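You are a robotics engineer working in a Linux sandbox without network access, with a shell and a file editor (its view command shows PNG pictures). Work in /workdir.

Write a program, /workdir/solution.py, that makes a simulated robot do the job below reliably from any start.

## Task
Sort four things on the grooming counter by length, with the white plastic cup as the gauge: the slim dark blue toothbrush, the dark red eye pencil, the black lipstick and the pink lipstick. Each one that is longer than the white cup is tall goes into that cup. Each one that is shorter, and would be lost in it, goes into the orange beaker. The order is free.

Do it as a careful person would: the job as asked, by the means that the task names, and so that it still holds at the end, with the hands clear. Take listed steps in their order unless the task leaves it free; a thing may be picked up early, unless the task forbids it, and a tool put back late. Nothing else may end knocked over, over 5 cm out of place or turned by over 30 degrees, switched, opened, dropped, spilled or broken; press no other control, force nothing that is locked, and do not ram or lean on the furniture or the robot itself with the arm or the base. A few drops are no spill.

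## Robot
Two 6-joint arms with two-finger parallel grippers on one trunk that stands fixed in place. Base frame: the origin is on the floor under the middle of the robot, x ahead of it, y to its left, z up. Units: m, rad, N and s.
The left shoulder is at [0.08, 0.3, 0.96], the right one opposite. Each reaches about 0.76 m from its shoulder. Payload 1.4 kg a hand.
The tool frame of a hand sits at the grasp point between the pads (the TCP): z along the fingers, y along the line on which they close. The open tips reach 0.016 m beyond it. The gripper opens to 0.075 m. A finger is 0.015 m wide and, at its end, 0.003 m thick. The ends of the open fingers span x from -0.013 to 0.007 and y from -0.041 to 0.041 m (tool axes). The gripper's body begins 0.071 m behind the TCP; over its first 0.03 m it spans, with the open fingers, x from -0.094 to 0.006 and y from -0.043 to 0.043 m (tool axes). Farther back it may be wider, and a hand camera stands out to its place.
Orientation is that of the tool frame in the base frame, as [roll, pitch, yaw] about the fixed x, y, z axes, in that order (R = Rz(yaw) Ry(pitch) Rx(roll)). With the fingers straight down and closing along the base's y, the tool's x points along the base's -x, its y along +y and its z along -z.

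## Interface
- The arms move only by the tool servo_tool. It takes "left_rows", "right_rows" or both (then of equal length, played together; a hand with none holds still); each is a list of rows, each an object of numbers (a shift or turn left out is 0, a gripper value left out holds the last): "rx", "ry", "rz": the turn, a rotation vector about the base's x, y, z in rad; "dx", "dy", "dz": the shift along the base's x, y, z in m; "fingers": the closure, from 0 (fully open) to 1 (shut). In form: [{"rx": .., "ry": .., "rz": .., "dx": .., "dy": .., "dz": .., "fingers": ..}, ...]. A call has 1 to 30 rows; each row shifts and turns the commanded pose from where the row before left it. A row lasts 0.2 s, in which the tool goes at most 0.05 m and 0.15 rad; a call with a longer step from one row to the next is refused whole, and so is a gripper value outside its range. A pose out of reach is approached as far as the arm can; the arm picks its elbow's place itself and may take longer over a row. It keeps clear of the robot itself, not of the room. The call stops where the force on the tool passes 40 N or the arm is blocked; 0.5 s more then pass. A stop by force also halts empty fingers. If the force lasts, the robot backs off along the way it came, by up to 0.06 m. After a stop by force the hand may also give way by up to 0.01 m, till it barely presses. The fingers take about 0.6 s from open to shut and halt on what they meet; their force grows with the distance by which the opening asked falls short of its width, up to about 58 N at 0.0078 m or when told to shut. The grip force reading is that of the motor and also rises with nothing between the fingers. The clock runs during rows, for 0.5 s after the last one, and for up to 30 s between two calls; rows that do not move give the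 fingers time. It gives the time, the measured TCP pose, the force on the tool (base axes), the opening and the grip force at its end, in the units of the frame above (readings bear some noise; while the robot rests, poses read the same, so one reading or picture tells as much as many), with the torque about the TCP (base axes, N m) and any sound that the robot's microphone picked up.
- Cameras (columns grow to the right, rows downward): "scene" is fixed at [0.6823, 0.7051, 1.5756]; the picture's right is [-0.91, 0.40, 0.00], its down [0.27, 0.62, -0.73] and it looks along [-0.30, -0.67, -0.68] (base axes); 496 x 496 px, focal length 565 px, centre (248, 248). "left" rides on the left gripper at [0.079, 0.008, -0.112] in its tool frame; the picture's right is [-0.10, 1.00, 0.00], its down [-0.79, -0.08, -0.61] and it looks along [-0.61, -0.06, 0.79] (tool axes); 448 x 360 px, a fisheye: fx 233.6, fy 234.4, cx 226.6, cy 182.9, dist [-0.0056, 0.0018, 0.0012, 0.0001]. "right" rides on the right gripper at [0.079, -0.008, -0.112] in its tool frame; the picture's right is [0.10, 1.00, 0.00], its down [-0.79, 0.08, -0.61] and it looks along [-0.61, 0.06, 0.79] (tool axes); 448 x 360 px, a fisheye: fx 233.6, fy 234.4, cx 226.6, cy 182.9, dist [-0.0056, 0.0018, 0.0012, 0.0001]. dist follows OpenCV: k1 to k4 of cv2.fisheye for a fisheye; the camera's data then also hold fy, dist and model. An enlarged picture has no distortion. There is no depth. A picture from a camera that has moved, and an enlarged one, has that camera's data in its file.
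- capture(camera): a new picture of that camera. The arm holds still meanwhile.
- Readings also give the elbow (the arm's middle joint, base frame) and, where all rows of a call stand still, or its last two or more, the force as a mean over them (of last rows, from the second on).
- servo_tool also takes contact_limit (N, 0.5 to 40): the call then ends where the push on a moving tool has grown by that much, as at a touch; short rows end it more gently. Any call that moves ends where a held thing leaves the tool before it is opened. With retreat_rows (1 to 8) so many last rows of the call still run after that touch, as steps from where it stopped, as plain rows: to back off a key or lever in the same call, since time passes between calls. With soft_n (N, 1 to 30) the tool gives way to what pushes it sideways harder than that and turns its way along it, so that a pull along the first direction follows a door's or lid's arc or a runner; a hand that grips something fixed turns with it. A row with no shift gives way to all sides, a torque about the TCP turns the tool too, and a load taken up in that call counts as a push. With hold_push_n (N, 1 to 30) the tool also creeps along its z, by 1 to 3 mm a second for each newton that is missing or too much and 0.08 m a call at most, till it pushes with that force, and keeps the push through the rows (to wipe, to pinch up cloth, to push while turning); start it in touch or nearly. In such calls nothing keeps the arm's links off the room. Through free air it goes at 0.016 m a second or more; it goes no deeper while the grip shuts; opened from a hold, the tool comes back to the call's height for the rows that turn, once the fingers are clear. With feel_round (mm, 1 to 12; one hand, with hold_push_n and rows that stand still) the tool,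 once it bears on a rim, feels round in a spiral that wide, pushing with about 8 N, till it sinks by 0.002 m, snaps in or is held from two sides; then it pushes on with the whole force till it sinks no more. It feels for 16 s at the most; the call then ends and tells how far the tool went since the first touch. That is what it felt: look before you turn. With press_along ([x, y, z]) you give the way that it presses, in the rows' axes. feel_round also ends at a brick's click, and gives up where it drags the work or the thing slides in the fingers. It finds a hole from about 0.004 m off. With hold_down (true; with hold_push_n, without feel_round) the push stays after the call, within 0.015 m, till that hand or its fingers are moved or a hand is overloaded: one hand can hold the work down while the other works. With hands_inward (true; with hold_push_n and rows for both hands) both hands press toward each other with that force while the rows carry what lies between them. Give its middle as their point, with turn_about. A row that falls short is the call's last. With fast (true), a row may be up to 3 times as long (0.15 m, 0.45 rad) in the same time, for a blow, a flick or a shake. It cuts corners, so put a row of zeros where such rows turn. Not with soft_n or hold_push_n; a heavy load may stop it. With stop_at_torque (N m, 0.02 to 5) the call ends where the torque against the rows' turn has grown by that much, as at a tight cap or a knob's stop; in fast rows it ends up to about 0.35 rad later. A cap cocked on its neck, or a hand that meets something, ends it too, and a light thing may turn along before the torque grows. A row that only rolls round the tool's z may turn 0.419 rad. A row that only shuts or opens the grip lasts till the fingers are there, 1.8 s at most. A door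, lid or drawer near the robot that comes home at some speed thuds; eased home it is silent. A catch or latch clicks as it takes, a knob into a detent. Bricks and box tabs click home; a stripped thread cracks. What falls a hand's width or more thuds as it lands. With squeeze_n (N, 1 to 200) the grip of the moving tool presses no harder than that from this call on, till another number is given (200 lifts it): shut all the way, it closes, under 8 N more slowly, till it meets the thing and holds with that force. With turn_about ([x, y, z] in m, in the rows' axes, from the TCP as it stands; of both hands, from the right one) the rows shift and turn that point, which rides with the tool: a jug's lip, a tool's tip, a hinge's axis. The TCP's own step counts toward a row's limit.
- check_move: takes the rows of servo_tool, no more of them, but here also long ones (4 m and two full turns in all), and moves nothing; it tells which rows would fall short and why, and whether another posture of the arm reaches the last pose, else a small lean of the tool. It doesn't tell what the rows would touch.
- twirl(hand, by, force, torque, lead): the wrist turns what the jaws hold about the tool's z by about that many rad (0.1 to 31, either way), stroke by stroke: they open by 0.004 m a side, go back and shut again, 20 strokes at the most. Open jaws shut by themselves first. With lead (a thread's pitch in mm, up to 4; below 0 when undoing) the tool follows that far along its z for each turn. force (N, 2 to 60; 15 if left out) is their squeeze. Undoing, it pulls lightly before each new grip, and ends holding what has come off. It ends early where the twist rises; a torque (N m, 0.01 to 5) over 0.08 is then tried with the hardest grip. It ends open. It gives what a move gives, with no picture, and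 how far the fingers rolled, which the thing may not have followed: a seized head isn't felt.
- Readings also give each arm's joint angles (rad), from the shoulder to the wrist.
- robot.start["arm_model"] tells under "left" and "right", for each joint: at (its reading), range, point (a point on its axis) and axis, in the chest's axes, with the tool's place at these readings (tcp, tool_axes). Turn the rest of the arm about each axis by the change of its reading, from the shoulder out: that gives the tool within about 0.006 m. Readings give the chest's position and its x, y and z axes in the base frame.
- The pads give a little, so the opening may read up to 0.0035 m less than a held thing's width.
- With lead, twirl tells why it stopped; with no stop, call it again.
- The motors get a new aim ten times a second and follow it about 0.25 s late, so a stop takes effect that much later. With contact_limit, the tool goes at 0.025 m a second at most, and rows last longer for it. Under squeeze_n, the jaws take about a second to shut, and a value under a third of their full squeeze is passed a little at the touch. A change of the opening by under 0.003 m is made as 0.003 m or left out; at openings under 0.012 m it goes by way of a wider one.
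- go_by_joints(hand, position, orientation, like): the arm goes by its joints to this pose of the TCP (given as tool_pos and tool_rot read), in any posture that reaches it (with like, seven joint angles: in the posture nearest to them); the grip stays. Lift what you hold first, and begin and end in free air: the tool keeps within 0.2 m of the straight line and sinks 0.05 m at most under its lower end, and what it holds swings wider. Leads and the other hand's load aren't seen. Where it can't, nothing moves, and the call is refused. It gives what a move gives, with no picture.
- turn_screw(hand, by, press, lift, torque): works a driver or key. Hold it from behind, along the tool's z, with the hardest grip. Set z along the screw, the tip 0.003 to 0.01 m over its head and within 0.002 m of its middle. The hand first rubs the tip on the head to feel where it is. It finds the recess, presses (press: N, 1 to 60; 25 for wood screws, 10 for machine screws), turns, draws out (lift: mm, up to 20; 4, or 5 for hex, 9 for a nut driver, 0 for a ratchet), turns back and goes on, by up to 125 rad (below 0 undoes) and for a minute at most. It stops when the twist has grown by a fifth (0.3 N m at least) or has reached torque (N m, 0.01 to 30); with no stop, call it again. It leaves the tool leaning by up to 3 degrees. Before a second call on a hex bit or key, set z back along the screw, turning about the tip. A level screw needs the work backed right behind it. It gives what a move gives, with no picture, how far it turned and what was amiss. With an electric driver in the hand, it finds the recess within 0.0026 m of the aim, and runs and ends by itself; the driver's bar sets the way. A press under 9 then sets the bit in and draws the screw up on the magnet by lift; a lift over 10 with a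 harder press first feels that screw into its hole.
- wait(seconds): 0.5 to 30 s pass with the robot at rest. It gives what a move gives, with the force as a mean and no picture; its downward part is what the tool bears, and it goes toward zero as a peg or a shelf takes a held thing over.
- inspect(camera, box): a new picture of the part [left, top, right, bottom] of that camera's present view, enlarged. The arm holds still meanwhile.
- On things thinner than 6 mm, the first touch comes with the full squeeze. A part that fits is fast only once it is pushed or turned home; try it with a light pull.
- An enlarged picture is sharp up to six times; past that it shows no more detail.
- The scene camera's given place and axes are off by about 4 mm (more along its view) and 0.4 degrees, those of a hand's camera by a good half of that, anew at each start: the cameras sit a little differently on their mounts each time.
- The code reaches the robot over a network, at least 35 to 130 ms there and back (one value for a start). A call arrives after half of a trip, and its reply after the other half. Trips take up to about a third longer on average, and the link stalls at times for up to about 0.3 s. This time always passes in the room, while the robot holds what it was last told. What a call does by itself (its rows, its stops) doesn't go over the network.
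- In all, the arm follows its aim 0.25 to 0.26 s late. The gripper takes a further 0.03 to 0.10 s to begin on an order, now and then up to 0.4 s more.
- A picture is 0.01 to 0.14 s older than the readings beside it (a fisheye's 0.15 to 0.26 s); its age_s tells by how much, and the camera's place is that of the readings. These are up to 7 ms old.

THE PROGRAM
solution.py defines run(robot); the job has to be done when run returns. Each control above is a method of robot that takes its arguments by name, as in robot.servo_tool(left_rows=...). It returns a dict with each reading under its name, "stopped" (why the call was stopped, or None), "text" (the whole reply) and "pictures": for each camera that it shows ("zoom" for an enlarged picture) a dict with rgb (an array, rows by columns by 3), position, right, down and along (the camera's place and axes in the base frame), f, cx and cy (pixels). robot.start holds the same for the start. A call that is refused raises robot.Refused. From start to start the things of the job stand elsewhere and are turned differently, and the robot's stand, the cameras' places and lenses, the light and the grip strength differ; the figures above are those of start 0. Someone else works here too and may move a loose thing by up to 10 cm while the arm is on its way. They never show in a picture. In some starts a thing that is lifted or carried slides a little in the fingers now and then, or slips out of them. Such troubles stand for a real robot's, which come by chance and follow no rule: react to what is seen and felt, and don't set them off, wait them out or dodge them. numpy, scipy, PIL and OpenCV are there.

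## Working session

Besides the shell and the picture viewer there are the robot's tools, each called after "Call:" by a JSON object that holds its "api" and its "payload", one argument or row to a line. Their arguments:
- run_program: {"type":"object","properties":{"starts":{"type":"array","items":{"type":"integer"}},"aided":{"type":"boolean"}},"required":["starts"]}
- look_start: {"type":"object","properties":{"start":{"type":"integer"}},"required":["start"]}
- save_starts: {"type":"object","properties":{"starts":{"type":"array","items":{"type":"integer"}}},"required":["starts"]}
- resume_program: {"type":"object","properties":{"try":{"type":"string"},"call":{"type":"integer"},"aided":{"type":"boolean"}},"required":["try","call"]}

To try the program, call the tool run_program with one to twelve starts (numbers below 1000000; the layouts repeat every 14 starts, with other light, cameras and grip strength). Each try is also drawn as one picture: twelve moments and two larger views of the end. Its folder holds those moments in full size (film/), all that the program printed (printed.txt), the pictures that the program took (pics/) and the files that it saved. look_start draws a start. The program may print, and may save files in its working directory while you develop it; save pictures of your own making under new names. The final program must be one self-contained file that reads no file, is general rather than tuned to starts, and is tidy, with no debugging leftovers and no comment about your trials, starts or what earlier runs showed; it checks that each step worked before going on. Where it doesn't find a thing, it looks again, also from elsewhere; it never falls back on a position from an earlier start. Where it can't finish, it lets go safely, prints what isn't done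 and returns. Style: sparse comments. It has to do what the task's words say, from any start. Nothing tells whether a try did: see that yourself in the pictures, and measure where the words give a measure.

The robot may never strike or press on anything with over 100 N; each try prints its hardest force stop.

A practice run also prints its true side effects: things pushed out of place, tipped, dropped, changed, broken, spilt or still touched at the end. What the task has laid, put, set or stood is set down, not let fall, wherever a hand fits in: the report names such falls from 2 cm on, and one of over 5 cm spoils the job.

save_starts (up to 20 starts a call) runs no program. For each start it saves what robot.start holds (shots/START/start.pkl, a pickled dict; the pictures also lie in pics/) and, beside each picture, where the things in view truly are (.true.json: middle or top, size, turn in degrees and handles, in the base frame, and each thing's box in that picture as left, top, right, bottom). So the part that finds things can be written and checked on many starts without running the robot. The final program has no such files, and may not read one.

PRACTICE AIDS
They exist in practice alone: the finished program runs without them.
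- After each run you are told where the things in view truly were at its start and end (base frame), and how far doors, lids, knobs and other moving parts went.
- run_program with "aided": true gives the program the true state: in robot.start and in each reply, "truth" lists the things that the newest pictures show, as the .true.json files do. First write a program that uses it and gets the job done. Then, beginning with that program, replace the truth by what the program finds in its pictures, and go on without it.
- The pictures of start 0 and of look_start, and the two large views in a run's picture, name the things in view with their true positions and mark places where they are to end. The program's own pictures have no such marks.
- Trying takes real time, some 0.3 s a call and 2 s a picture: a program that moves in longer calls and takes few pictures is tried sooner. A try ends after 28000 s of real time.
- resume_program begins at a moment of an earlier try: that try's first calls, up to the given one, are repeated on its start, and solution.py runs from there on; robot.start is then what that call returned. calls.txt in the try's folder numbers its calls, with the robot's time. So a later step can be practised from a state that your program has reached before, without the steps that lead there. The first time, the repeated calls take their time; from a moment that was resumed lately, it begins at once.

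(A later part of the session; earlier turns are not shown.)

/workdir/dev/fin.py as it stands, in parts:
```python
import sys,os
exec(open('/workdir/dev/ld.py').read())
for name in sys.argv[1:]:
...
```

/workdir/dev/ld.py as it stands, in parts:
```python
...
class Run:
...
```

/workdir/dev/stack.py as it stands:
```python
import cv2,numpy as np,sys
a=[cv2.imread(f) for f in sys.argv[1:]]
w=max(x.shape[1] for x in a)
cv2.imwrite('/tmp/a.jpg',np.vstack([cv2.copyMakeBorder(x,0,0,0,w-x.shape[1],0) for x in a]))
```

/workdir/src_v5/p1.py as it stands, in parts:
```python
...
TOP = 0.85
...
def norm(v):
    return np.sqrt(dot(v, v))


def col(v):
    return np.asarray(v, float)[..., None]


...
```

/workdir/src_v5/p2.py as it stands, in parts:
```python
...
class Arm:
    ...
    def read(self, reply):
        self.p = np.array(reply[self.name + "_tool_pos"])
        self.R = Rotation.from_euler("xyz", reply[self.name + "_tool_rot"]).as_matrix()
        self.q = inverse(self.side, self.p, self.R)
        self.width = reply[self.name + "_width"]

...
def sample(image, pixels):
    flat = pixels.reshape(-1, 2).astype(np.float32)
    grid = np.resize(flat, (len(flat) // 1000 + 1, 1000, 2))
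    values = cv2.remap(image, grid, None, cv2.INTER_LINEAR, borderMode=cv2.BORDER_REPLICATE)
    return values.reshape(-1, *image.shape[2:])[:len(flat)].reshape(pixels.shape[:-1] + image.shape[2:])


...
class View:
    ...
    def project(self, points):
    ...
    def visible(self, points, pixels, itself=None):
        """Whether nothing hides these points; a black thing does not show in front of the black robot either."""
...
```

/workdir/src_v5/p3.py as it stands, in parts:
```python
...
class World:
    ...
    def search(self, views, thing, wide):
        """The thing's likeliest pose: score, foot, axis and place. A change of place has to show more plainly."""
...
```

Call:
{"api": "run_program", "payload": {
  "starts": [200,201,202,203,204,205,206,207,208,209,210,211]
}}

```text
start 200: the program ran to its end; ended at 347 s after 200 calls; force stops 0; side effects: none; picture: runs/016_start200/film.png
truly, at the start (base frame, m): eye pencil middle [0.522, -0.165, 0.854], turned -175.0 degrees; rinsing cup middle [0.688, 0.055, 0.898], turned -91.0 degrees; lipstick middle [0.658, -0.24, 0.882], turned 90.0 degrees; measuring beaker middle [0.691, -0.113, 0.89], turned 157.0 degrees; lipstick middle [0.588, -0.05, 0.882], turned 90.0 degrees; spare toothbrush middle [0.517, 0.172, 0.858], turned 96.0 degrees; lipstick cap middle [0.658, -0.24, 0.901], turned 90.0 degrees; lipstick cap middle [0.588, -0.05, 0.901], turned 90.0 degrees; gel brush middle [0.735, -0.411, 0.856], turned -92.0 degrees; electric toothbrush power button middle [0.763, 0.31, 0.94], slid to -0.0 (shut 0.0, open 0.002); make-up drawer middle [0.681, 0.467, 0.707], slid to 0.0 (shut 0.0, open 0.4); electric toothbrush middle [0.78, 0.31, 0.95], turned -90.0 degrees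; dental drawer middle [0.681, -0.108, 0.707], slid to 0.0 (shut 0.0, open 0.4); brush soap bottle middle [0.78, 0.2, 0.906], turned -90.0 degrees; brush soap bottle pump middle [0.774, 0.2, 0.99], slid to -0.0 (shut 0.0, open 0.014); toothbrush head middle [0.772, 0.31, 1.047], turned to -0.0 degrees (shut 0.0, open 360.0)
truly, at the end (base frame, m): eye pencil middle [0.688, 0.045, 0.907], turned -125.0 degrees; rinsing cup middle [0.688, 0.055, 0.898], turned -91.0 degrees; lipstick middle [0.676, -0.118, 0.886], turned 118.0 degrees; measuring beaker middle [0.69, -0.115, 0.89], turned 156.0 degrees; spare toothbrush middle [0.673, 0.037, 0.935], turned 121.0 degrees; lipstick cap middle [0.676, -0.118, 0.905], turned 118.0 degrees; lipstick cap middle [0.703, -0.115, 0.905], turned 88.0 degrees; brush soap bottle pump middle [0.774, 0.2, 0.99], slid to -0.0 (shut 0.0, open 0.014)
truly, parts that move: electric toothbrush power button slides from 0 (shut) to 2 (open) mm: -0 at the start, -0 to -0 on the way, -0 at the end; make-up drawer slides from 0 (shut) to 400 (open) mm: 0 at the start, 0 to 0 on the way, 0 at the end; dental drawer slides from 0 (shut) to 400 (open) mm: 0 at the start, 0 to 0 on the way, 0 at the end; brush soap bottle pump slides from 0 (shut) to 14 (open) mm: -0 at the start, -0 to -0 on the way, -0 at the end; toothbrush head turns from 0 (shut) to 360 (open) degrees: -0 at the start, -0 to -0 on the way, -0 at the end; UV sanitiser start button slides from 0 (shut) to 3 (open) mm: -0 at the start, -0 to -0 on the way, -0 at the end; bath thermometer power button slides from 0 (shut) to 2 (open) mm: -0 at the start, -0 to -0 on the way, -0 at the end; water flosser power button slides from 0 (shut) to 3 (open) mm: -0 at the start, -0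 to -0 on the way, -0 at the end
calls 200 clock 343.5 cpu 77

start 201: the program ran to its end; ended at 297 s after 183 calls; force stops 0; side effects: none; picture: runs/016_start201/film.png
truly, at the start (base frame, m): eye pencil middle [0.529, -0.184, 0.854], turned 73.0 degrees; rinsing cup middle [0.683, 0.078, 0.898], turned -1.0 degrees; lipstick middle [0.61, -0.204, 0.882], turned 90.0 degrees; measuring beaker middle [0.614, -0.027, 0.89], turned -3.0 degrees; lipstick middle [0.54, -0.014, 0.882], turned 90.0 degrees; spare toothbrush middle [0.551, 0.253, 0.858], turned 63.0 degrees; lipstick cap middle [0.61, -0.204, 0.901], turned 90.0 degrees; lipstick cap middle [0.54, -0.014, 0.901], turned 90.0 degrees; gel brush middle [0.735, -0.411, 0.856], turned -92.0 degrees; electric toothbrush power button middle [0.763, 0.31, 0.94], slid to -0.0 (shut 0.0, open 0.002); make-up drawer middle [0.681, 0.467, 0.707], slid to 0.0 (shut 0.0, open 0.4); dental drawer middle [0.681, -0.108, 0.707], slid to 0.0 (shut 0.0, open 0.4); electric toothbrush middle [0.78, 0.31, 0.95], turned -90.0 degrees; brush soap bottle middle [0.78, 0.2, 0.906], turned -90.0 degrees; brush soap bottle pump middle [0.774, 0.2, 0.99], slid to -0.0 (shut 0.0, open 0.014); rechargeable battery middle [0.76, 0.126, 0.875], turned 90.0 degrees
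truly, at the end (base frame, m): eye pencil middle [0.691, 0.089, 0.908], turned 8.0 degrees; rinsing cup middle [0.683, 0.078, 0.898], turned -1.0 degrees; lipstick middle [0.591, -0.029, 0.886], turned 100.0 degrees; measuring beaker middle [0.614, -0.027, 0.89], turned -3.0 degrees; spare toothbrush middle [0.675, 0.103, 0.934], turned -75.0 degrees; lipstick cap middle [0.591, -0.029, 0.905], turned 100.0 degrees; lipstick cap middle [0.626, -0.037, 0.905], turned 91.0 degrees; brush soap bottle pump middle [0.774, 0.2, 0.99], slid to -0.0 (shut 0.0, open 0.014)
truly, parts that move: electric toothbrush power button slides from 0 (shut) to 2 (open) mm: -0 at the start, -0 to -0 on the way, -0 at the end; make-up drawer slides from 0 (shut) to 400 (open) mm: 0 at the start, 0 to 0 on the way, 0 at the end; dental drawer slides from 0 (shut) to 400 (open) mm: 0 at the start, 0 to 0 on the way, 0 at the end; brush soap bottle pump slides from 0 (shut) to 14 (open) mm: -0 at the start, -0 to -0 on the way, -0 at the end; toothbrush head turns from 0 (shut) to 360 (open) degrees: -0 at the start, -0 to -0 on the way, -0 at the end; UV sanitiser start button slides from 0 (shut) to 3 (open) mm: -0 at the start, -0 to -0 on the way, -0 at the end; water flosser power button slides from 0 (shut) to 3 (open) mm: -0 at the start, -0 to -0 on the way, -0 at the end
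calls 183 clock 294.6 cpu 70

start 202: the program ran to its end; ended at 331 s after 193 calls; force stops 0; side effects: none; picture: runs/016_start202/film.png
truly, at the start (base frame, m): eye pencil middle [0.503, -0.1, 0.854], turned 85.0 degrees; rinsing cup middle [0.634, 0.131, 0.898], turned 173.0 degrees; lipstick middle [0.61, -0.152, 0.882], turned 90.0 degrees; measuring beaker middle [0.637, -0.047, 0.89], turned -76.0 degrees; lipstick middle [0.54, 0.038, 0.882], turned 90.0 degrees; spare toothbrush middle [0.518, 0.33, 0.858], turned 106.0 degrees; lipstick cap middle [0.61, -0.152, 0.901], turned 90.0 degrees; lipstick cap middle [0.54, 0.038, 0.901], turned 90.0 degrees; gel brush middle [0.735, -0.361, 0.856], turned -92.0 degrees; electric toothbrush power button middle [0.763, 0.36, 0.94], slid to -0.0 (shut 0.0, open 0.002); rechargeable battery middle [0.76, 0.178, 0.875], turned 90.0 degrees; brush soap bottle middle [0.78, 0.25, 0.906], turned -90.0 degrees; electric toothbrush middle [0.78, 0.36, 0.95], turned -90.0 degrees; rechargeable battery middle [0.75, 0.128, 0.875], turned 90.0 degrees; brush soap bottle pump middle [0.774, 0.25, 0.99], slid to -0.0 (shut 0.0, open 0.014); make-up drawer middle [0.681, 0.517, 0.707], slid to 0.0 (shut 0.0, open 0.4)
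truly, at the end (base frame, m): eye pencil middle [0.641, 0.128, 0.907], turned -12.0 degrees; rinsing cup middle [0.634, 0.131, 0.898], turned 173.0 degrees; measuring beaker middle [0.635, -0.047, 0.89], turned -75.0 degrees; spare toothbrush middle [0.658, 0.132, 0.936], turned -73.0 degrees; lipstick cap middle [0.627, -0.043, 0.905], turned 99.0 degrees; lipstick cap middle [0.651, -0.054, 0.905], turned 93.0 degrees; brush soap bottle pump middle [0.774, 0.25, 0.99], slid to -0.0 (shut 0.0, open 0.014)
truly, parts that move: electric toothbrush power button slides from 0 (shut) to 2 (open) mm: -0 at the start, -0 to -0 on the way, -0 at the end; brush soap bottle pump slides from 0 (shut) to 14 (open) mm: -0 at the start, -0 to -0 on the way, -0 at the end; make-up drawer slides from 0 (shut) to 400 (open) mm: 0 at the start, 0 to 0 on the way, 0 at the end; toothbrush head turns from 0 (shut) to 360 (open) degrees: -0 at the start, -0 to -0 on the way, -0 at the end; dental drawer slides from 0 (shut) to 400 (open) mm: 0 at the start, 0 to 0 on the way, 0 at the end; UV sanitiser start button slides from 0 (shut) to 3 (open) mm: -0 at the start, -0 to -0 on the way, -0 at the end; bath thermometer power button slides from 0 (shut) to 2 (open) mm: -0 at the start, -0 to -0 on the way, -0 at the end; spares drawer slides from 0 (shut) to 400 (open) mm: 0 at the start, 0 to 0 on the way, 0 at the end
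calls 193 clock 327.8 cpu 74

start 203: the program ran to its end; ended at 281 s after 169 calls; force stops 0; side effects: none; picture: runs/016_start203/film.png
truly, at the start (base frame, m): eye pencil middle [0.467, -0.078, 0.854], turned 90.0 degrees; rinsing cup middle [0.619, 0.141, 0.898], turned -87.0 degrees; lipstick middle [0.557, -0.14, 0.882], turned 90.0 degrees; measuring beaker middle [0.569, -0.053, 0.89], turned -143.0 degrees; lipstick middle [0.487, 0.05, 0.882], turned 90.0 degrees; spare toothbrush middle [0.479, 0.334, 0.858], turned 8.0 degrees; lipstick cap middle [0.557, -0.14, 0.901], turned 90.0 degrees; lipstick cap middle [0.487, 0.05, 0.901], turned 90.0 degrees; rechargeable battery middle [0.707, 0.19, 0.875], turned 90.0 degrees; gel brush middle [0.735, -0.311, 0.856], turned -92.0 degrees; rechargeable battery middle [0.697, 0.14, 0.875], turned 90.0 degrees; brush soap bottle middle [0.78, 0.3, 0.906], turned -90.0 degrees; brush soap bottle pump middle [0.774, 0.3, 0.99], slid to -0.0 (shut 0.0, open 0.014); mouth guard middle [0.747, -0.11, 0.86], turned 90.0 degrees; electric toothbrush middle [0.78, 0.41, 0.95], turned -90.0 degrees; toothbrush head middle [0.772, 0.41, 1.047], turned to -0.0 degrees (shut 0.0, open 360.0)
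truly, at the end (base frame, m): eye pencil middle [0.622, 0.133, 0.907], turned -59.0 degrees; rinsing cup middle [0.619, 0.141, 0.898], turned -87.0 degrees; measuring beaker middle [0.569, -0.053, 0.89], turned -143.0 degrees; spare toothbrush middle [0.637, 0.124, 0.936], turned -104.0 degrees; lipstick cap middle [0.554, -0.045, 0.905], turned 72.0 degrees; lipstick cap middle [0.582, -0.062, 0.905], turned 106.0 degrees; rechargeable battery middle [0.707, 0.19, 0.875], turned 90.0 degrees; rechargeable battery middle [0.697, 0.14, 0.875], turned 90.0 degrees
truly, parts that move: brush soap bottle pump slides from 0 (shut) to 14 (open) mm: -0 at the start, -0 to -0 on the way, -0 at the end; toothbrush head turns from 0 (shut) to 360 (open) degrees: -0 at the start, -0 to -0 on the way, -0 at the end; nail drawer slides from 0 (shut) to 400 (open) mm: 0 at the start, 0 to 0 on the way, 0 at the end; dental drawer slides from 0 (shut) to 400 (open) mm: 0 at the start, 0 to 0 on the way, 0 at the end; make-up drawer slides from 0 (shut) to 400 (open) mm: 0 at the start, 0 to 0 on the way, 0 at the end; electric toothbrush power button slides from 0 (shut) to 2 (open) mm: -0 at the start, -0 to -0 on the way, -0 at the end
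calls 169 clock 278.6 cpu 59

start 204: the program ran to its end; ended at 243 s after 155 calls; force stops 0; side effects: none; picture: runs/016_start204/film.png
truly, at the start (base frame, m): eye pencil middle [0.511, -0.082, 0.854], turned 18.0 degrees; rinsing cup middle [0.604, 0.197, 0.898], turned -106.0 degrees; lipstick middle [0.564, -0.14, 0.882], turned 90.0 degrees; measuring beaker middle [0.618, 0.028, 0.89], turned 14.0 degrees; lipstick middle [0.494, 0.05, 0.882], turned 90.0 degrees; spare toothbrush middle [0.51, 0.336, 0.858], turned 122.0 degrees; lipstick cap middle [0.564, -0.14, 0.901], turned 90.0 degrees; lipstick cap middle [0.494, 0.05, 0.901], turned 90.0 degrees; rechargeable battery middle [0.714, 0.19, 0.875], turned 90.0 degrees; gel brush middle [0.735, -0.311, 0.856], turned -92.0 degrees; rechargeable battery middle [0.704, 0.14, 0.875], turned 90.0 degrees; brush soap bottle middle [0.78, 0.3, 0.906], turned -90.0 degrees; electric toothbrush power button middle [0.763, 0.41, 0.94], slid to -0.0 (shut 0.0, open 0.002); brush soap bottle pump middle [0.774, 0.3, 0.99], slid to -0.0 (shut 0.0, open 0.014); electric toothbrush middle [0.78, 0.41, 0.95], turned -90.0 degrees; bath thermometer middle [0.801, -0.329, 0.856], turned -88.0 degrees
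truly, at the end (base frame, m): eye pencil middle [0.605, 0.212, 0.907], turned 64.0 degrees; rinsing cup middle [0.595, 0.208, 0.898], turned -109.0 degrees; measuring beaker middle [0.618, 0.029, 0.89], turned 14.0 degrees; spare toothbrush middle [0.607, 0.183, 0.937], turned 72.0 degrees; lipstick cap middle [0.602, 0.032, 0.905], turned 121.0 degrees; lipstick cap middle [0.632, 0.023, 0.905], turned 122.0 degrees; rechargeable battery middle [0.704, 0.14, 0.875], turned 90.0 degrees; rechargeable battery middle [0.714, 0.19, 0.875], turned 90.0 degrees; brush soap bottle pump middle [0.774, 0.3, 0.99], slid to -0.0 (shut 0.0, open 0.014)
truly, parts that move: electric toothbrush power button slides from 0 (shut) to 2 (open) mm: -0 at the start, -0 to -0 on the way, -0 at the end; brush soap bottle pump slides from 0 (shut) to 14 (open) mm: -0 at the start, -0 to -0 on the way, -0 at the end; nail drawer slides from 0 (shut) to 400 (open) mm: 0 at the start, 0 to 0 on the way, 0 at the end; dental drawer slides from 0 (shut) to 400 (open) mm: 0 at the start, 0 to 0 on the way, 0 at the end; bath thermometer power button slides from 0 (shut) to 2 (open) mm: -0 at the start, -0 to -0 on the way, -0 at the end; water flosser power button slides from 0 (shut) to 3 (open) mm: -0 at the start, -0 to -0 on the way, -0 at the end; make-up drawer slides from 0 (shut) to 400 (open) mm: 0 at the start, 0 to 0 on the way, 0 at the end
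calls 155 clock 240.6 cpu 63

start 205: the program ran to its end; ended at 248 s after 154 calls; force stops 0; side effects: none; picture: runs/016_start205/film.png
truly, at the start (base frame, m): eye pencil middle [0.468, -0.178, 0.854], turned 90.0 degrees; rinsing cup middle [0.621, 0.074, 0.898], turned -81.0 degrees; lipstick middle [0.558, -0.24, 0.882], turned 90.0 degrees; measuring beaker middle [0.565, -0.155, 0.89], turned 112.0 degrees; lipstick middle [0.488, -0.05, 0.882], turned 90.0 degrees; spare toothbrush middle [0.508, 0.174, 0.858], turned 127.0 degrees; lipstick cap middle [0.558, -0.24, 0.901], turned 90.0 degrees; lipstick cap middle [0.488, -0.05, 0.901], turned 90.0 degrees; mouth guard middle [0.748, -0.21, 0.86], turned 90.0 degrees; electric toothbrush power button middle [0.763, 0.31, 0.94], slid to -0.0 (shut 0.0, open 0.002); rechargeable battery middle [0.708, 0.09, 0.875], turned 90.0 degrees; make-up drawer middle [0.681, 0.467, 0.707], slid to 0.0 (shut 0.0, open 0.4); jewellery tray middle [0.748, -0.15, 0.858], turned -90.0 degrees; electric toothbrush middle [0.78, 0.31, 0.95], turned -90.0 degrees; dental drawer middle [0.681, -0.108, 0.707], slid to 0.0 (shut 0.0, open 0.4); brush soap bottle middle [0.78, 0.2, 0.906], turned -90.0 degrees
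truly, at the end (base frame, m): eye pencil middle [0.627, 0.091, 0.91], turned 27.0 degrees; rinsing cup middle [0.621, 0.074, 0.898], turned -81.0 degrees; lipstick middle [0.55, -0.171, 0.886], turned 76.0 degrees; measuring beaker middle [0.565, -0.155, 0.89], turned 112.0 degrees; spare toothbrush middle [0.621, 0.1, 0.934], turned -103.0 degrees; lipstick cap middle [0.55, -0.171, 0.905], turned 76.0 degrees; lipstick cap middle [0.578, -0.151, 0.905], turned 65.0 degrees; brush soap bottle pump middle [0.774, 0.2, 0.99], slid to -0.0 (shut 0.0, open 0.014)
truly, parts that move: electric toothbrush power button slides from 0 (shut) to 2 (open) mm: -0 at the start, -0 to -0 on the way, -0 at the end; make-up drawer slides from 0 (shut) to 400 (open) mm: 0 at the start, 0 to 0 on the way, 0 at the end; dental drawer slides from 0 (shut) to 400 (open) mm: 0 at the start, 0 to 0 on the way, 0 at the end; toothbrush head turns from 0 (shut) to 360 (open) degrees: -0 at the start, -0 to -0 on the way, -0 at the end; brush soap bottle pump slides from 0 (shut) to 14 (open) mm: -0 at the start, -0 to -0 on the way, -0 at the end; bath thermometer power button slides from 0 (shut) to 2 (open) mm: -0 at the start, -0 to -0 on the way, -0 at the end; water flosser power button slides from 0 (shut) to 3 (open) mm: -0 at the start, -0 to -0 on the way, -0 at the end
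calls 154 clock 244.5 cpu 55

start 206: the program ran to its end; ended at 391 s after 220 calls; force stops 0; side effects: none; picture: runs/016_start206/film.png
truly, at the start (base frame, m): eye pencil middle [0.5, -0.11, 0.854], turned 150.0 degrees; rinsing cup middle [0.667, 0.131, 0.898], turned 48.0 degrees; lipstick middle [0.61, -0.155, 0.882], turned 90.0 degrees; measuring beaker middle [0.63, -0.043, 0.89], turned -27.0 degrees; lipstick middle [0.54, 0.035, 0.882], turned 90.0 degrees; spare toothbrush middle [0.516, 0.269, 0.858], turned 100.0 degrees; lipstick cap middle [0.61, -0.155, 0.901], turned 90.0 degrees; lipstick cap middle [0.54, 0.035, 0.901], turned 90.0 degrees; gel brush middle [0.735, -0.361, 0.856], turned -92.0 degrees; electric toothbrush power button middle [0.763, 0.36, 0.94], slid to -0.0 (shut 0.0, open 0.002); rechargeable battery middle [0.76, 0.175, 0.875], turned 90.0 degrees; brush soap bottle middle [0.78, 0.25, 0.906], turned -90.0 degrees; electric toothbrush middle [0.78, 0.36, 0.95], turned -90.0 degrees; rechargeable battery middle [0.75, 0.125, 0.875], turned 90.0 degrees; brush soap bottle pump middle [0.774, 0.25, 0.99], slid to -0.0 (shut 0.0, open 0.014); make-up drawer middle [0.681, 0.517, 0.707], slid to 0.0 (shut 0.0, open 0.4)
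truly, at the end (base frame, m): eye pencil middle [0.674, 0.119, 0.908], turned -10.0 degrees; rinsing cup middle [0.667, 0.131, 0.898], turned 48.0 degrees; measuring beaker middle [0.63, -0.043, 0.89], turned -28.0 degrees; spare toothbrush middle [0.664, 0.155, 0.935], turned 41.0 degrees; lipstick cap middle [0.616, -0.061, 0.905], turned 129.0 degrees; lipstick cap middle [0.641, -0.037, 0.905], turned 103.0 degrees; brush soap bottle pump middle [0.774, 0.25, 0.99], slid to -0.0 (shut 0.0, open 0.014)
truly, parts that move: electric toothbrush power button slides from 0 (shut) to 2 (open) mm: -0 at the start, -0 to -0 on the way, -0 at the end; brush soap bottle pump slides from 0 (shut) to 14 (open) mm: -0 at the start, -0 to -0 on the way, -0 at the end; make-up drawer slides from 0 (shut) to 400 (open) mm: 0 at the start, 0 to 0 on the way, 0 at the end; toothbrush head turns from 0 (shut) to 360 (open) degrees: -0 at the start, -0 to -0 on the way, -0 at the end; dental drawer slides from 0 (shut) to 400 (open) mm: 0 at the start, 0 to 0 on the way, 0 at the end; UV sanitiser start button slides from 0 (shut) to 3 (open) mm: -0 at the start, -0 to -0 on the way, -0 at the end; bath thermometer power button slides from 0 (shut) to 2 (open) mm: -0 at the start, -0 to -0 on the way, -0 at the end; spares drawer slides from 0 (shut) to 400 (open) mm: 0 at the start, 0 to 0 on the way, 0 at the end
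calls 220 clock 388.0 cpu 81

start 207: the program ran to its end; ended at 291 s after 180 calls; force stops 0; side effects: none; picture: runs/016_start207/film.png
truly, at the start (base frame, m): eye pencil middle [0.528, -0.149, 0.854], turned 141.0 degrees; rinsing cup middle [0.6, 0.039, 0.898], turned 92.0 degrees; lipstick middle [0.564, -0.24, 0.882], turned 90.0 degrees; measuring beaker middle [0.639, -0.156, 0.89], turned 88.0 degrees; lipstick middle [0.494, -0.05, 0.882], turned 90.0 degrees; spare toothbrush middle [0.516, 0.282, 0.858], turned 79.0 degrees; lipstick cap middle [0.564, -0.24, 0.901], turned 90.0 degrees; lipstick cap middle [0.494, -0.05, 0.901], turned 90.0 degrees; gel brush middle [0.735, -0.411, 0.856], turned -92.0 degrees; electric toothbrush power button middle [0.763, 0.31, 0.94], slid to -0.0 (shut 0.0, open 0.002); mouth guard middle [0.754, -0.21, 0.86], turned 90.0 degrees; make-up drawer middle [0.681, 0.467, 0.707], slid to 0.0 (shut 0.0, open 0.4); rechargeable battery middle [0.714, 0.09, 0.875], turned 90.0 degrees; electric toothbrush middle [0.78, 0.31, 0.95], turned -90.0 degrees; dental drawer middle [0.681, -0.108, 0.707], slid to 0.0 (shut 0.0, open 0.4); jewellery tray middle [0.754, -0.15, 0.858], turned -90.0 degrees
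truly, at the end (base frame, m): eye pencil middle [0.61, 0.043, 0.907], turned -21.0 degrees; rinsing cup middle [0.6, 0.039, 0.898], turned 92.0 degrees; measuring beaker middle [0.638, -0.157, 0.89], turned 87.0 degrees; lipstick middle [0.651, -0.157, 0.886], turned 76.0 degrees; spare toothbrush middle [0.621, 0.025, 0.936], turned -79.0 degrees; lipstick cap middle [0.618, -0.162, 0.905], turned 74.0 degrees; lipstick cap middle [0.651, -0.157, 0.905], turned 76.0 degrees; toothbrush head middle [0.772, 0.31, 1.047], turned to -0.0 degrees (shut 0.0, open 360.0); brush soap bottle pump middle [0.774, 0.2, 0.99], slid to -0.0 (shut 0.0, open 0.014)
truly, parts that move: electric toothbrush power button slides from 0 (shut) to 2 (open) mm: -0 at the start, -0 to -0 on the way, -0 at the end; make-up drawer slides from 0 (shut) to 400 (open) mm: 0 at the start, 0 to 0 on the way, 0 at the end; dental drawer slides from 0 (shut) to 400 (open) mm: 0 at the start, 0 to 0 on the way, 0 at the end; toothbrush head turns from 0 (shut) to 360 (open) degrees: -0 at the start, -0 to -0 on the way, -0 at the end; brush soap bottle pump slides from 0 (shut) to 14 (open) mm: -0 at the start, -0 to -0 on the way, -0 at the end; bath thermometer power button slides from 0 (shut) to 2 (open) mm: -0 at the start, -0 to -0 on the way, -0 at the end
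calls 180 clock 288.2 cpu 69

start 208: the program ran to its end; ended at 331 s after 197 calls; force stops 0; side effects: none; picture: runs/016_start208/film.png
truly, at the start (base frame, m): eye pencil middle [0.471, -0.128, 0.854], turned 90.0 degrees; rinsing cup middle [0.606, 0.128, 0.898], turned 72.0 degrees; lipstick middle [0.561, -0.19, 0.882], turned 90.0 degrees; measuring beaker middle [0.547, -0.089, 0.89], turned -94.0 degrees; lipstick middle [0.491, 0.0, 0.882], turned 90.0 degrees; spare toothbrush middle [0.514, 0.237, 0.858], turned 66.0 degrees; lipstick cap middle [0.561, -0.19, 0.901], turned 90.0 degrees; lipstick cap middle [0.491, 0.0, 0.901], turned 90.0 degrees; rechargeable battery middle [0.711, 0.14, 0.875], turned 90.0 degrees; rechargeable battery middle [0.701, 0.09, 0.875], turned 90.0 degrees; mouth guard middle [0.751, -0.16, 0.86], turned 90.0 degrees; brush soap bottle middle [0.78, 0.25, 0.906], turned -90.0 degrees; electric toothbrush middle [0.78, 0.36, 0.95], turned -90.0 degrees; brush soap bottle pump middle [0.774, 0.25, 0.99], slid to -0.0 (shut 0.0, open 0.014); make-up drawer middle [0.681, 0.517, 0.707], slid to 0.0 (shut 0.0, open 0.4); bath thermometer middle [0.801, -0.379, 0.856], turned -88.0 degrees
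truly, at the end (base frame, m): eye pencil middle [0.615, 0.123, 0.907], turned 9.0 degrees; rinsing cup middle [0.606, 0.128, 0.898], turned 73.0 degrees; measuring beaker middle [0.546, -0.09, 0.89], turned -95.0 degrees; spare toothbrush middle [0.585, 0.109, 0.933], turned -75.0 degrees; lipstick cap middle [0.53, -0.096, 0.905], turned 85.0 degrees; lipstick cap middle [0.559, -0.087, 0.905], turned 79.0 degrees; rechargeable battery middle [0.711, 0.14, 0.875], turned 90.0 degrees; rechargeable battery middle [0.701, 0.09, 0.875], turned 90.0 degrees
truly, parts that move: brush soap bottle pump slides from 0 (shut) to 14 (open) mm: -0 at the start, -0 to -0 on the way, -0 at the end; make-up drawer slides from 0 (shut) to 400 (open) mm: 0 at the start, 0 to 0 on the way, 0 at the end; toothbrush head turns from 0 (shut) to 360 (open) degrees: -0 at the start, -0 to -0 on the way, -0 at the end; dental drawer slides from 0 (shut) to 400 (open) mm: 0 at the start, 0 to 0 on the way, 0 at the end; bath thermometer power button slides from 0 (shut) to 2 (open) mm: -0 at the start, -0 to -0 on the way, -0 at the end; spares drawer slides from 0 (shut) to 400 (open) mm: 0 at the start, 0 to 0 on the way, 0 at the end; electric toothbrush power button slides from 0 (shut) to 2 (open) mm: -0 at the start, -0 to -0 on the way, -0 at the end
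calls 197 clock 327.5 cpu 77

start 209: the program ran to its end; ended at 292 s after 176 calls; force stops 0; side effects: none; picture: runs/016_start209/film.png
truly, at the start (base frame, m): eye pencil middle [0.5, -0.122, 0.854], turned 82.0 degrees; rinsing cup middle [0.606, 0.123, 0.898], turned 65.0 degrees; lipstick middle [0.564, -0.19, 0.882], turned 90.0 degrees; measuring beaker middle [0.621, -0.047, 0.89], turned 67.0 degrees; lipstick middle [0.494, 0.0, 0.882], turned 90.0 degrees; spare toothbrush middle [0.543, 0.29, 0.858], turned 38.0 degrees; lipstick cap middle [0.564, -0.19, 0.901], turned 90.0 degrees; lipstick cap middle [0.494, 0.0, 0.901], turned 90.0 degrees; gel brush middle [0.735, -0.361, 0.856], turned -92.0 degrees; rechargeable battery middle [0.714, 0.14, 0.875], turned 90.0 degrees; rechargeable battery middle [0.704, 0.09, 0.875], turned 90.0 degrees; electric toothbrush power button middle [0.763, 0.36, 0.94], slid to -0.0 (shut 0.0, open 0.002); mouth guard middle [0.754, -0.16, 0.86], turned 90.0 degrees; brush soap bottle middle [0.78, 0.25, 0.906], turned -90.0 degrees; electric toothbrush middle [0.78, 0.36, 0.95], turned -90.0 degrees; brush soap bottle pump middle [0.774, 0.25, 0.99], slid to -0.0 (shut 0.0, open 0.014)
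truly, at the end (base frame, m): eye pencil middle [0.614, 0.12, 0.907], turned -47.0 degrees; rinsing cup middle [0.606, 0.123, 0.898], turned 65.0 degrees; measuring beaker middle [0.62, -0.051, 0.89], turned 63.0 degrees; spare toothbrush middle [0.618, 0.096, 0.934], turned 10.0 degrees; lipstick cap middle [0.603, -0.057, 0.905], turned 102.0 degrees; lipstick cap middle [0.634, -0.059, 0.905], turned 81.0 degrees; brush soap bottle pump middle [0.774, 0.25, 0.99], slid to -0.0 (shut 0.0, open 0.014); toothbrush head middle [0.772, 0.36, 1.047], turned to -0.0 degrees (shut 0.0, open 360.0); rechargeable battery middle [0.714, 0.14, 0.875], turned 90.0 degrees
truly, parts that move: electric toothbrush power button slides from 0 (shut) to 2 (open) mm: -0 at the start, -0 to -0 on the way, -0 at the end; brush soap bottle pump slides from 0 (shut) to 14 (open) mm: -0 at the start, -0 to -0 on the way, -0 at the end; toothbrush head turns from 0 (shut) to 360 (open) degrees: -0 at the start, -0 to -0 on the way, -0 at the end; dental drawer slides from 0 (shut) to 400 (open) mm: 0 at the start, 0 to 0 on the way, 0 at the end; UV sanitiser start button slides from 0 (shut) to 3 (open) mm: -0 at the start, -0 to -0 on the way, -0 at the end; spares drawer slides from 0 (shut) to 400 (open) mm: 0 at the start, 0 to 0 on the way, 0 at the end; bath thermometer power button slides from 0 (shut) to 2 (open) mm: -0 at the start, -0 to -0 on the way, -0 at the end; make-up drawer slides from 0 (shut) to 400 (open) mm: 0 at the start, 0 to 0 on the way, 0 at the end
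calls 176 clock 290.2 cpu 67

start 210: the program ran to its end; ended at 368 s after 195 calls; force stops 0; side effects: eye pencil on the floor; eye pencil was dropped, not set down; picture: runs/016_start210/film.png
truly, at the start (base frame, m): eye pencil middle [0.503, -0.157, 0.854], turned -121.0 degrees; rinsing cup middle [0.642, 0.176, 0.898], turned 117.0 degrees; lipstick middle [0.61, -0.173, 0.882], turned 90.0 degrees; measuring beaker middle [0.631, -0.052, 0.89], turned -137.0 degrees; lipstick middle [0.54, 0.017, 0.882], turned 90.0 degrees; spare toothbrush middle [0.511, 0.35, 0.858], turned 120.0 degrees; lipstick cap middle [0.61, -0.173, 0.901], turned 90.0 degrees; lipstick cap middle [0.54, 0.017, 0.901], turned 90.0 degrees; gel brush middle [0.735, -0.311, 0.856], turned -92.0 degrees; brush soap bottle middle [0.78, 0.3, 0.906], turned -90.0 degrees; electric toothbrush power button middle [0.763, 0.41, 0.94], slid to -0.0 (shut 0.0, open 0.002); brush soap bottle pump middle [0.774, 0.3, 0.99], slid to -0.0 (shut 0.0, open 0.014); rechargeable battery middle [0.76, 0.157, 0.875], turned 90.0 degrees; electric toothbrush middle [0.78, 0.41, 0.95], turned -90.0 degrees; rechargeable battery middle [0.75, 0.107, 0.875], turned 90.0 degrees; bath thermometer middle [0.801, -0.329, 0.856], turned -88.0 degrees
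truly, at the end (base frame, m): eye pencil middle [0.356, -0.004, 0.004], turned 25.0 degrees; rinsing cup middle [0.642, 0.176, 0.898], turned 117.0 degrees; measuring beaker middle [0.629, -0.052, 0.89], turned -135.0 degrees; spare toothbrush middle [0.663, 0.162, 0.934], turned -50.0 degrees; lipstick cap middle [0.611, -0.056, 0.905], turned 53.0 degrees; lipstick cap middle [0.642, -0.046, 0.905], turned 81.0 degrees; brush soap bottle pump middle [0.774, 0.3, 0.99], slid to -0.0 (shut 0.0, open 0.014)
truly, parts that move: electric toothbrush power button slides from 0 (shut) to 2 (open) mm: -0 at the start, -0 to -0 on the way, -0 at the end; brush soap bottle pump slides from 0 (shut) to 14 (open) mm: -0 at the start, -0 to -0 on the way, -0 at the end; toothbrush head turns from 0 (shut) to 360 (open) degrees: -0 at the start, -0 to -0 on the way, -0 at the end; nail drawer slides from 0 (shut) to 400 (open) mm: 0 at the start, 0 to 0 on the way, 0 at the end; dental drawer slides from 0 (shut) to 400 (open) mm: 0 at the start, 0 to 0 on the way, 0 at the end; bath thermometer power button slides from 0 (shut) to 2 (open) mm: -0 at the start, -0 to -0 on the way, -0 at the end; spares drawer slides from 0 (shut) to 400 (open) mm: 0 at the start, 0 to 0 on the way, 0 at the end; make-up drawer slides from 0 (shut) to 400 (open) mm: 0 at the start, 0 to 0 on the way, 0 at the end
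Not done: the eye pencil is not in the white cup.
calls 195 clock 363.6 cpu 103

start 211: the program ran to its end; ended at 296 s after 163 calls; force stops 0; side effects: spare toothbrush on the floor; picture: runs/016_start211/film.png
truly, at the start (base frame, m): eye pencil middle [0.466, -0.078, 0.854], turned 90.0 degrees; rinsing cup middle [0.616, 0.127, 0.898], turned 102.0 degrees; lipstick middle [0.556, -0.14, 0.882], turned 90.0 degrees; measuring beaker middle [0.581, -0.034, 0.89], turned -43.0 degrees; lipstick middle [0.486, 0.05, 0.882], turned 90.0 degrees; spare toothbrush middle [0.535, 0.275, 0.858], turned 106.0 degrees; lipstick cap middle [0.556, -0.14, 0.901], turned 90.0 degrees; lipstick cap middle [0.486, 0.05, 0.901], turned 90.0 degrees; rechargeable battery middle [0.706, 0.19, 0.875], turned 90.0 degrees; rechargeable battery middle [0.696, 0.14, 0.875], turned 90.0 degrees; gel brush middle [0.735, -0.311, 0.856], turned -92.0 degrees; brush soap bottle middle [0.78, 0.3, 0.906], turned -90.0 degrees; electric toothbrush power button middle [0.763, 0.41, 0.94], slid to -0.0 (shut 0.0, open 0.002); brush soap bottle pump middle [0.774, 0.3, 0.99], slid to -0.0 (shut 0.0, open 0.014); mouth guard middle [0.746, -0.11, 0.86], turned 90.0 degrees; electric toothbrush middle [0.78, 0.41, 0.95], turned -90.0 degrees
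truly, at the end (base frame, m): eye pencil middle [0.625, 0.136, 0.908], turned 2.0 degrees; rinsing cup middle [0.616, 0.127, 0.898], turned 102.0 degrees; measuring beaker middle [0.581, -0.034, 0.89], turned -43.0 degrees; lipstick middle [0.594, -0.027, 0.886], turned 68.0 degrees; spare toothbrush middle [0.364, -0.093, 0.008], turned 129.0 degrees; lipstick cap middle [0.566, -0.046, 0.905], turned 95.0 degrees; lipstick cap middle [0.594, -0.027, 0.905], turned 68.0 degrees; rechargeable battery middle [0.706, 0.19, 0.875], turned 90.0 degrees; rechargeable battery middle [0.696, 0.14, 0.875], turned 90.0 degrees; brush soap bottle pump middle [0.774, 0.3, 0.99], slid to -0.0 (shut 0.0, open 0.014)
truly, parts that move: electric toothbrush power button slides from 0 (shut) to 2 (open) mm: -0 at the start, -0 to -0 on the way, -0 at the end; brush soap bottle pump slides from 0 (shut) to 14 (open) mm: -0 at the start, -0 to -0 on the way, -0 at the end; nail drawer slides from 0 (shut) to 400 (open) mm: 0 at the start, 0 to 0 on the way, 0 at the end; dental drawer slides from 0 (shut) to 400 (open) mm: 0 at the start, 0 to 0 on the way, -0 at the end; bath thermometer power button slides from 0 (shut) to 2 (open) mm: -0 at the start, -0 to -0 on the way, -0 at the end; spares drawer slides from 0 (shut) to 400 (open) mm: 0 at the start, 0 to 0 on the way, 0 at the end; toothbrush head turns from 0 (shut) to 360 (open) degrees: -0 at the start, -0 to -0 on the way, -0 at the end
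Not done: the toothbrush is not in the white cup.
calls 163 clock 295.3 cpu 62
```

```bash
cd /workdir && awk '/PLAN.*eye/{f=1} f{print; n++} n>42{exit}' runs/016_start210/trace.txt | cut -c1-190; echo ======; awk '/PLAN.*tooth/{f=1} f{print; n++} n>22{exit}' runs/016_start211/trace.txt | cut -c1-190
```

```text
[71 110s] PLAN 6.8s eye pencil right Rs c=1.7 a=106 spin=1 s=60 to=[426.2  24.9] turn=1
[72 123s]   glide r [ 486 -174  951] err [ 1.9 -0.2  1.9]  F [-6.2, -1.6, -0.9]
[75 123s] look14 0.5s 
[77 129s]   glide r [ 488 -169  913] err [-0.2 -1.9 -0.2]  F [-3.5, -1.0, 0.2]
[80 129s] look15 1.8s eye@[ 525 -221  854] el-0 az-121 x1.01 sc0.61
[81 134s]   glide r [ 486 -174  951] err [-0.4  0.5  0.1]  F [1.7, 1.3, -1.5]
[81 134s] PICK None
[81 134s] PLAN 7.7s eye pencil right Rs c=1.8 a=106 spin=-0 s=60 to=[425.   33.7] turn=-31
[82 144s]   glide r [ 516 -235  951] err [0.2 1.6 2.3]  F [-6.8, -0.4, -2.3]
[85 144s] look16 0.7s 
[87 148s]   glide r [ 518 -232  913] err [-0.1 -0.8 -0.1]  F [0.3, 0.2, 2.0]
[90 148s] look17 0.8s 
[91 152s]   glide r [ 520 -228  875] err [ 1.1 -1.8  2.2]  F [0.0, -0.7, 0.8]
[92 154s]   glide r [ 520 -228  864] err [ 0.  -0.8  3.2]  F [2.0, -0.9, 2.4]
[93 157s]   shut w=7.0 f=34.7 [ 522.2 -229.5  866.9]
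[93 157s] PICK True
[93 157s]   laying c=0.0 [419.9  28.6 867.3]
[94 164s]   glide r [415  26 909] err [-0.1 -1.   1.7]  F [-4.2, -4.3, -0.5]
[97 164s] look18 0.9s eye<rig>@[421  28 897] el1 az-152 x1.01 sc0.64 inhand a=-72 s=73 y=0.1 w=7.0
[97 164s]   laying c=0.1 [418.7  30.8 867.4]
[98 168s]   glide r [419  31 875] err [ 0.  -0.9  2. ]  F [1.1, 0.3, 2.2]
[99 169s]   glide r [419  31 867] err [-1.2 -0.1  1.4]  F [0.0, 0.6, 1.6]
[100 170s] REPLY None thud, thud, thud, thud []
[101 174s]   glide r [398  20 977] err [ 1.  -1.1 -0.6]  F [-2.7, -4.6, -3.2]
[101 174s] SET_DOWN True
[102 179s]   glide r [ 350 -240 1100] err [-0.5 -0.1  2.1]  F [2.9, 1.4, 2.8]
[107 181s] look19 2.0s eye!@[424  34 854] el0 az-153 x1.01 sc0.00
[108 188s]   glide l [ 441   36 1020] err [0.7 1.7 1.1]  F [-5.4, 4.4, -3.0]
[111 188s] look20 1.4s eye!@[424  34 854] el0 az-153 x1.01 sc0.02
[112 194s]   glide l [ 350  240 1100] err [-0.6  0.1  2.1]  F [1.8, -1.0, 2.7]
[112 194s] LOOK_FROM_ELSEWHERE None
[113 199s]   glide r [ 425   -7 1020] err [2.2 0.7 1.8]  F [0.3, 0.6, -0.2]
[116 199s] look21 1.6s eye!@[424  34 854] el0 az-153 x1.01 sc0.00
[117 206s]   glide r [ 350 -240 1100] err [-1.   0.5  2.3]  F [2.6, 0.8, 2.8]
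[117 206s] LOOK_FROM_ELSEWHERE None
[118 213s]   glide l [ 434   27 1021] err [-0.2  1.3 -0.1]  F [-5.3, 4.2, -3.8]
[121 213s] look22 1.6s eye!@[424  34 854] el0 az-153 x1.01 sc0.01
[122 222s]   glide l [ 350  240 1100] err [-1.8 -0.2  2.1]  F [-0.1, -1.9, -0.8]
[122 222s] LOOK_FROM_ELSEWHERE None
[124 230s]   glide r [ 433   39 1020] err [-1.4  0.2  1.4]  F [-4.5, -4.7, -3.3]
[127 230s] look23 1.6s eye!@[424  34 854] el0 az-153 x1.01 sc0.00
[129 242s]   glide r [ 350 -240 1100] err [-1.9  0.4  1.6]  F [2.3, 0.2, 2.7]
[129 242s] LOOK_FROM_ELSEWHERE None
======
[109 175s] PLAN 4.8s toothbrush left Rs c=3.0 a=108 spin=-1 s=83 to=[459.5 -20.7] turn=-51
[110 187s]   glide l [516 272 951] err [-0.3 -2.1  0.6]  F [-1.0, -0.6, 1.4]
[113 187s] look20 0.6s 
[115 192s]   glide l [521 273 913] err [-0.2 -2.2  1.4]  F [-0.3, -0.3, 0.6]
[118 192s] look21 0.6s 
[119 196s]   glide l [526 274 875] err [-0.5 -1.6  0.5]  F [0.2, -0.3, 1.1]
[120 197s]   glide l [526 274 864] err [-0.4 -1.   5.5]  F [1.3, -0.9, 4.3]
[121 200s]   shut w=8.9 f=29.6 [524.4 277.1 868.9]
[121 200s] PICK True
[121 200s]   laying c=0.1 [451.  -10.6 868.5]
[123 210s]   glide l [447  -7 910] err [-1.3  0.7  0.6]  F [-5.6, 4.4, -2.3]
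[126 210s] look22 0.9s too<lef>@[458 -13 896] el-3 az145 x1.01 sc0.85 inhand a=-76 s=109 y=0.9 w=8.9
[126 210s]   laying c=0.9 [446.3 -12.1 872.6]
[127 214s]   glide l [446 -12 881] err [0.5 1.3 1.1]  F [0.4, 0.7, 1.3]
[128 215s]   glide l [446 -12 873] err [0.  0.3 0.9]  F [0.5, 0.7, 2.7]
[129 216s] REPLY None thud []
[130 220s] REPLY None thud []
[130 220s]   glide l [430   1 980] err [-0.6 -0.1  1.4]  F [-6.4, 4.6, -2.2]
[130 220s] SET_DOWN True
[131 225s]   glide l [ 350  240 1100] err [-1.  -0.4  1. ]  F [2.2, -2.3, 2.2]
[136 227s] look23 1.7s too!@[459 -20 855] el0 az144 x1.01 sc0.00
[138 239s]   glide r [ 413   15 1020] err [-1.4  0.6  0.2]  F [-4.1, -3.6, -3.1]
[141 239s] look24 1.3s too!@[459 -20 855] el0 az144 x1.01 sc0.00
```

```bash
cd /workdir && python - <<'EOF'
import glob,re,collections
d=collections.defaultdict(list)
for f in sorted(glob.glob('runs/0[01][0-9]_*/trace.txt')):
    n=f.split('/')[1]
    if int(n[:3])<9: continue
    m=re.search(r'edge \[(.*?)\]',open(f).read())
    s=int(n.split('start')[1]); d[s%14].append('%d:%s'%(s,','.join('%.0f'%float(x) for x in m[1].split())))
for k in sorted(d): print(k,*d[k])
EOF
python dev/stack.py runs/016_start210/look01.jpg runs/016_start211/look01.jpg
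```

```text
0 14:449,-7 0:455,2 210:356,-30
1 15:462,-8 113:458,-2 1:450,4 211:404,-3
2 16:466,2 2:461,7
3 17:458,12 101:459,14 3:463,6
4 18:449,-1 102:458,-4 4:466,12 200:457,8
5 19:458,-4 103:461,-0 5:463,6 201:461,-11
6 20:460,4 104:464,-7 6:453,1 6:454,-0 202:460,-4
7 21:460,-10 105:454,6 7:465,-11 203:465,0
8 22:456,-5 106:462,-5 8:462,-1 8:461,-2 204:461,-3
9 23:465,6 107:460,-10 9:462,6 205:463,3
10 24:460,3 108:464,2 10:468,8 10:465,-1 206:464,3
11 25:451,-7 109:458,2 11:458,-1 207:457,-1
12 26:460,6 110:465,6 12:444,8 208:455,-3
13 27:457,-1 111:454,-4 13:466,-10 209:443,11
```

View /tmp/a.jpg

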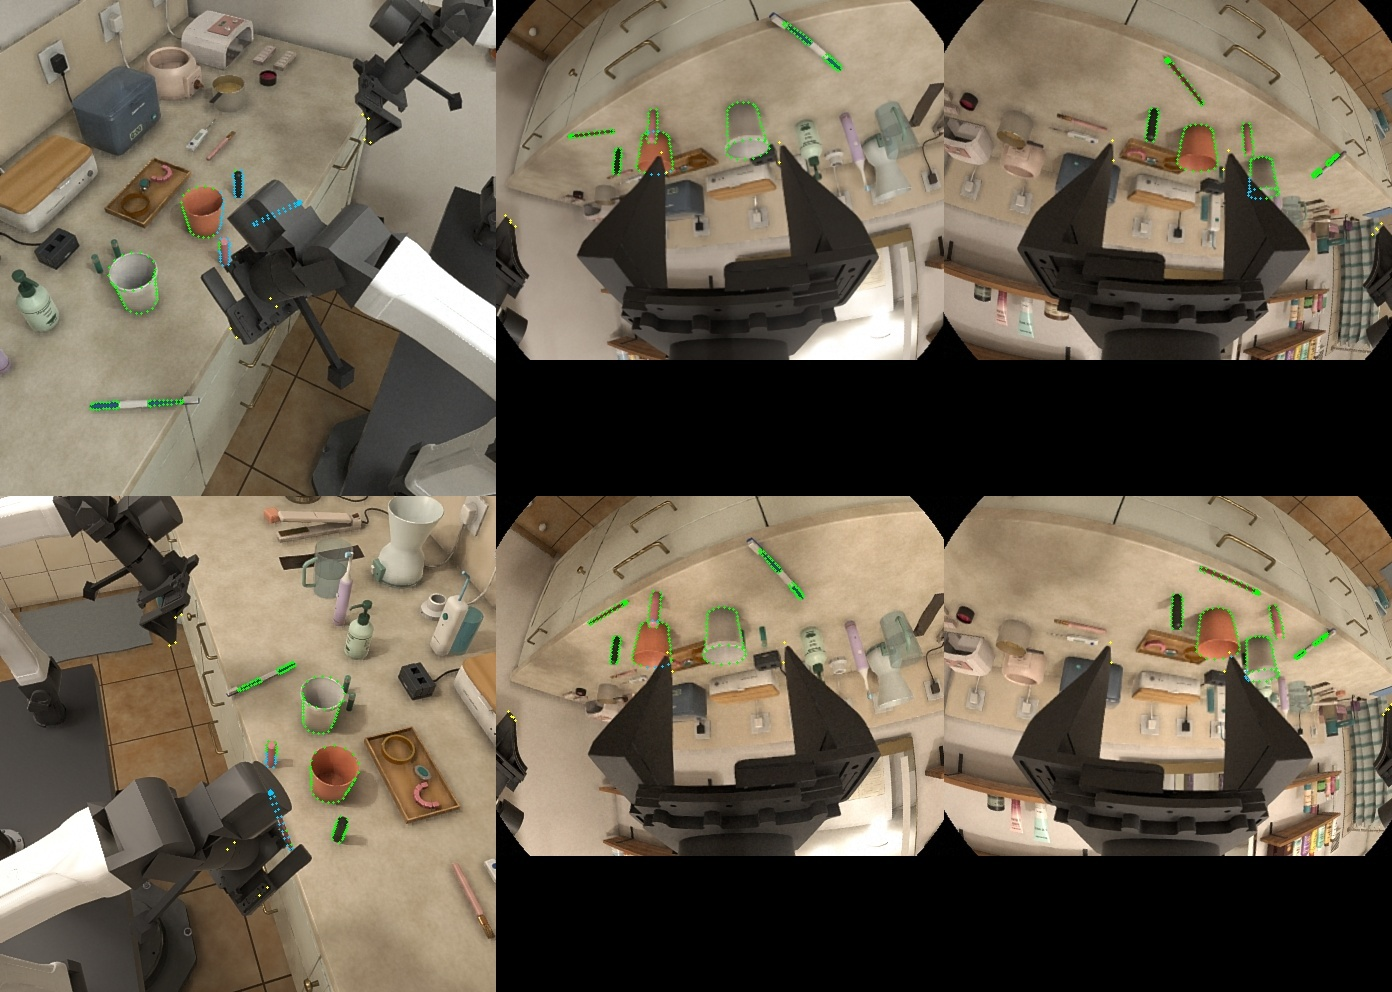

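```bash
cd /workdir && cat > dev/edge.py <<'EOF'
import sys,os
exec(open('/workdir/dev/ld.py').read())
import glob
along=np.linspace(-0.45,0.45,120); xs=np.arange(0.35,0.55,0.002)
out={}
for name in sorted(glob.glob('/workdir/runs/0[01][0-9]_*/states.pkl')):
    name=name.split('/')[-2]
    if int(name[:3])<9: continue
    r=Run(name); w=r.w; prof=[]
    for v in w.survey:
        bs=np.linspace(-0.03,0.03,7)
        line=col(xs[:,None,None]+bs[None,:,None]*along)*X+col(along)*Y+TOP*Z
        i,o=(v.project(line+d*X) for d in (0.004,-0.004))
        ok=sample(v.colours['bare'],i)*v.visible(line,i)*v.visible(line,o)
        st=np.clip(sample(v.tones,i)-sample(v.tones,o),-.15,.15)
        prof.append(norm((st*col(ok)).sum(2))/(ok.sum(2)+10))
    out[name]=np.array(prof)
pickle.dump(out,open('/tmp/edge.pkl','wb'))
rows=[]
for n,p in out.items():
    m=p.max(2); im=np.clip(m/0.12,0,1)*255
    im=cv2.resize(im.astype(np.uint8),(600,12),interpolation=0); im=np.vstack([np.hstack([np.zeros((12,110),np.uint8),im]),np.full((2,710),60,np.uint8)])
    im=cv2.cvtColor(im,cv2.COLOR_GRAY2BGR); cv2.putText(im,n[4:],(0,10),0,.35,(255,255,255)); im[:,110+int((0.46-0.35)/0.002*6)+3]=(0,0,255); rows.append(im)
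cv2.imwrite('/tmp/a.png',np.vstack(rows))
EOF
OMP_NUM_THREADS=1 python dev/edge.py
```

```text
(no output)
```

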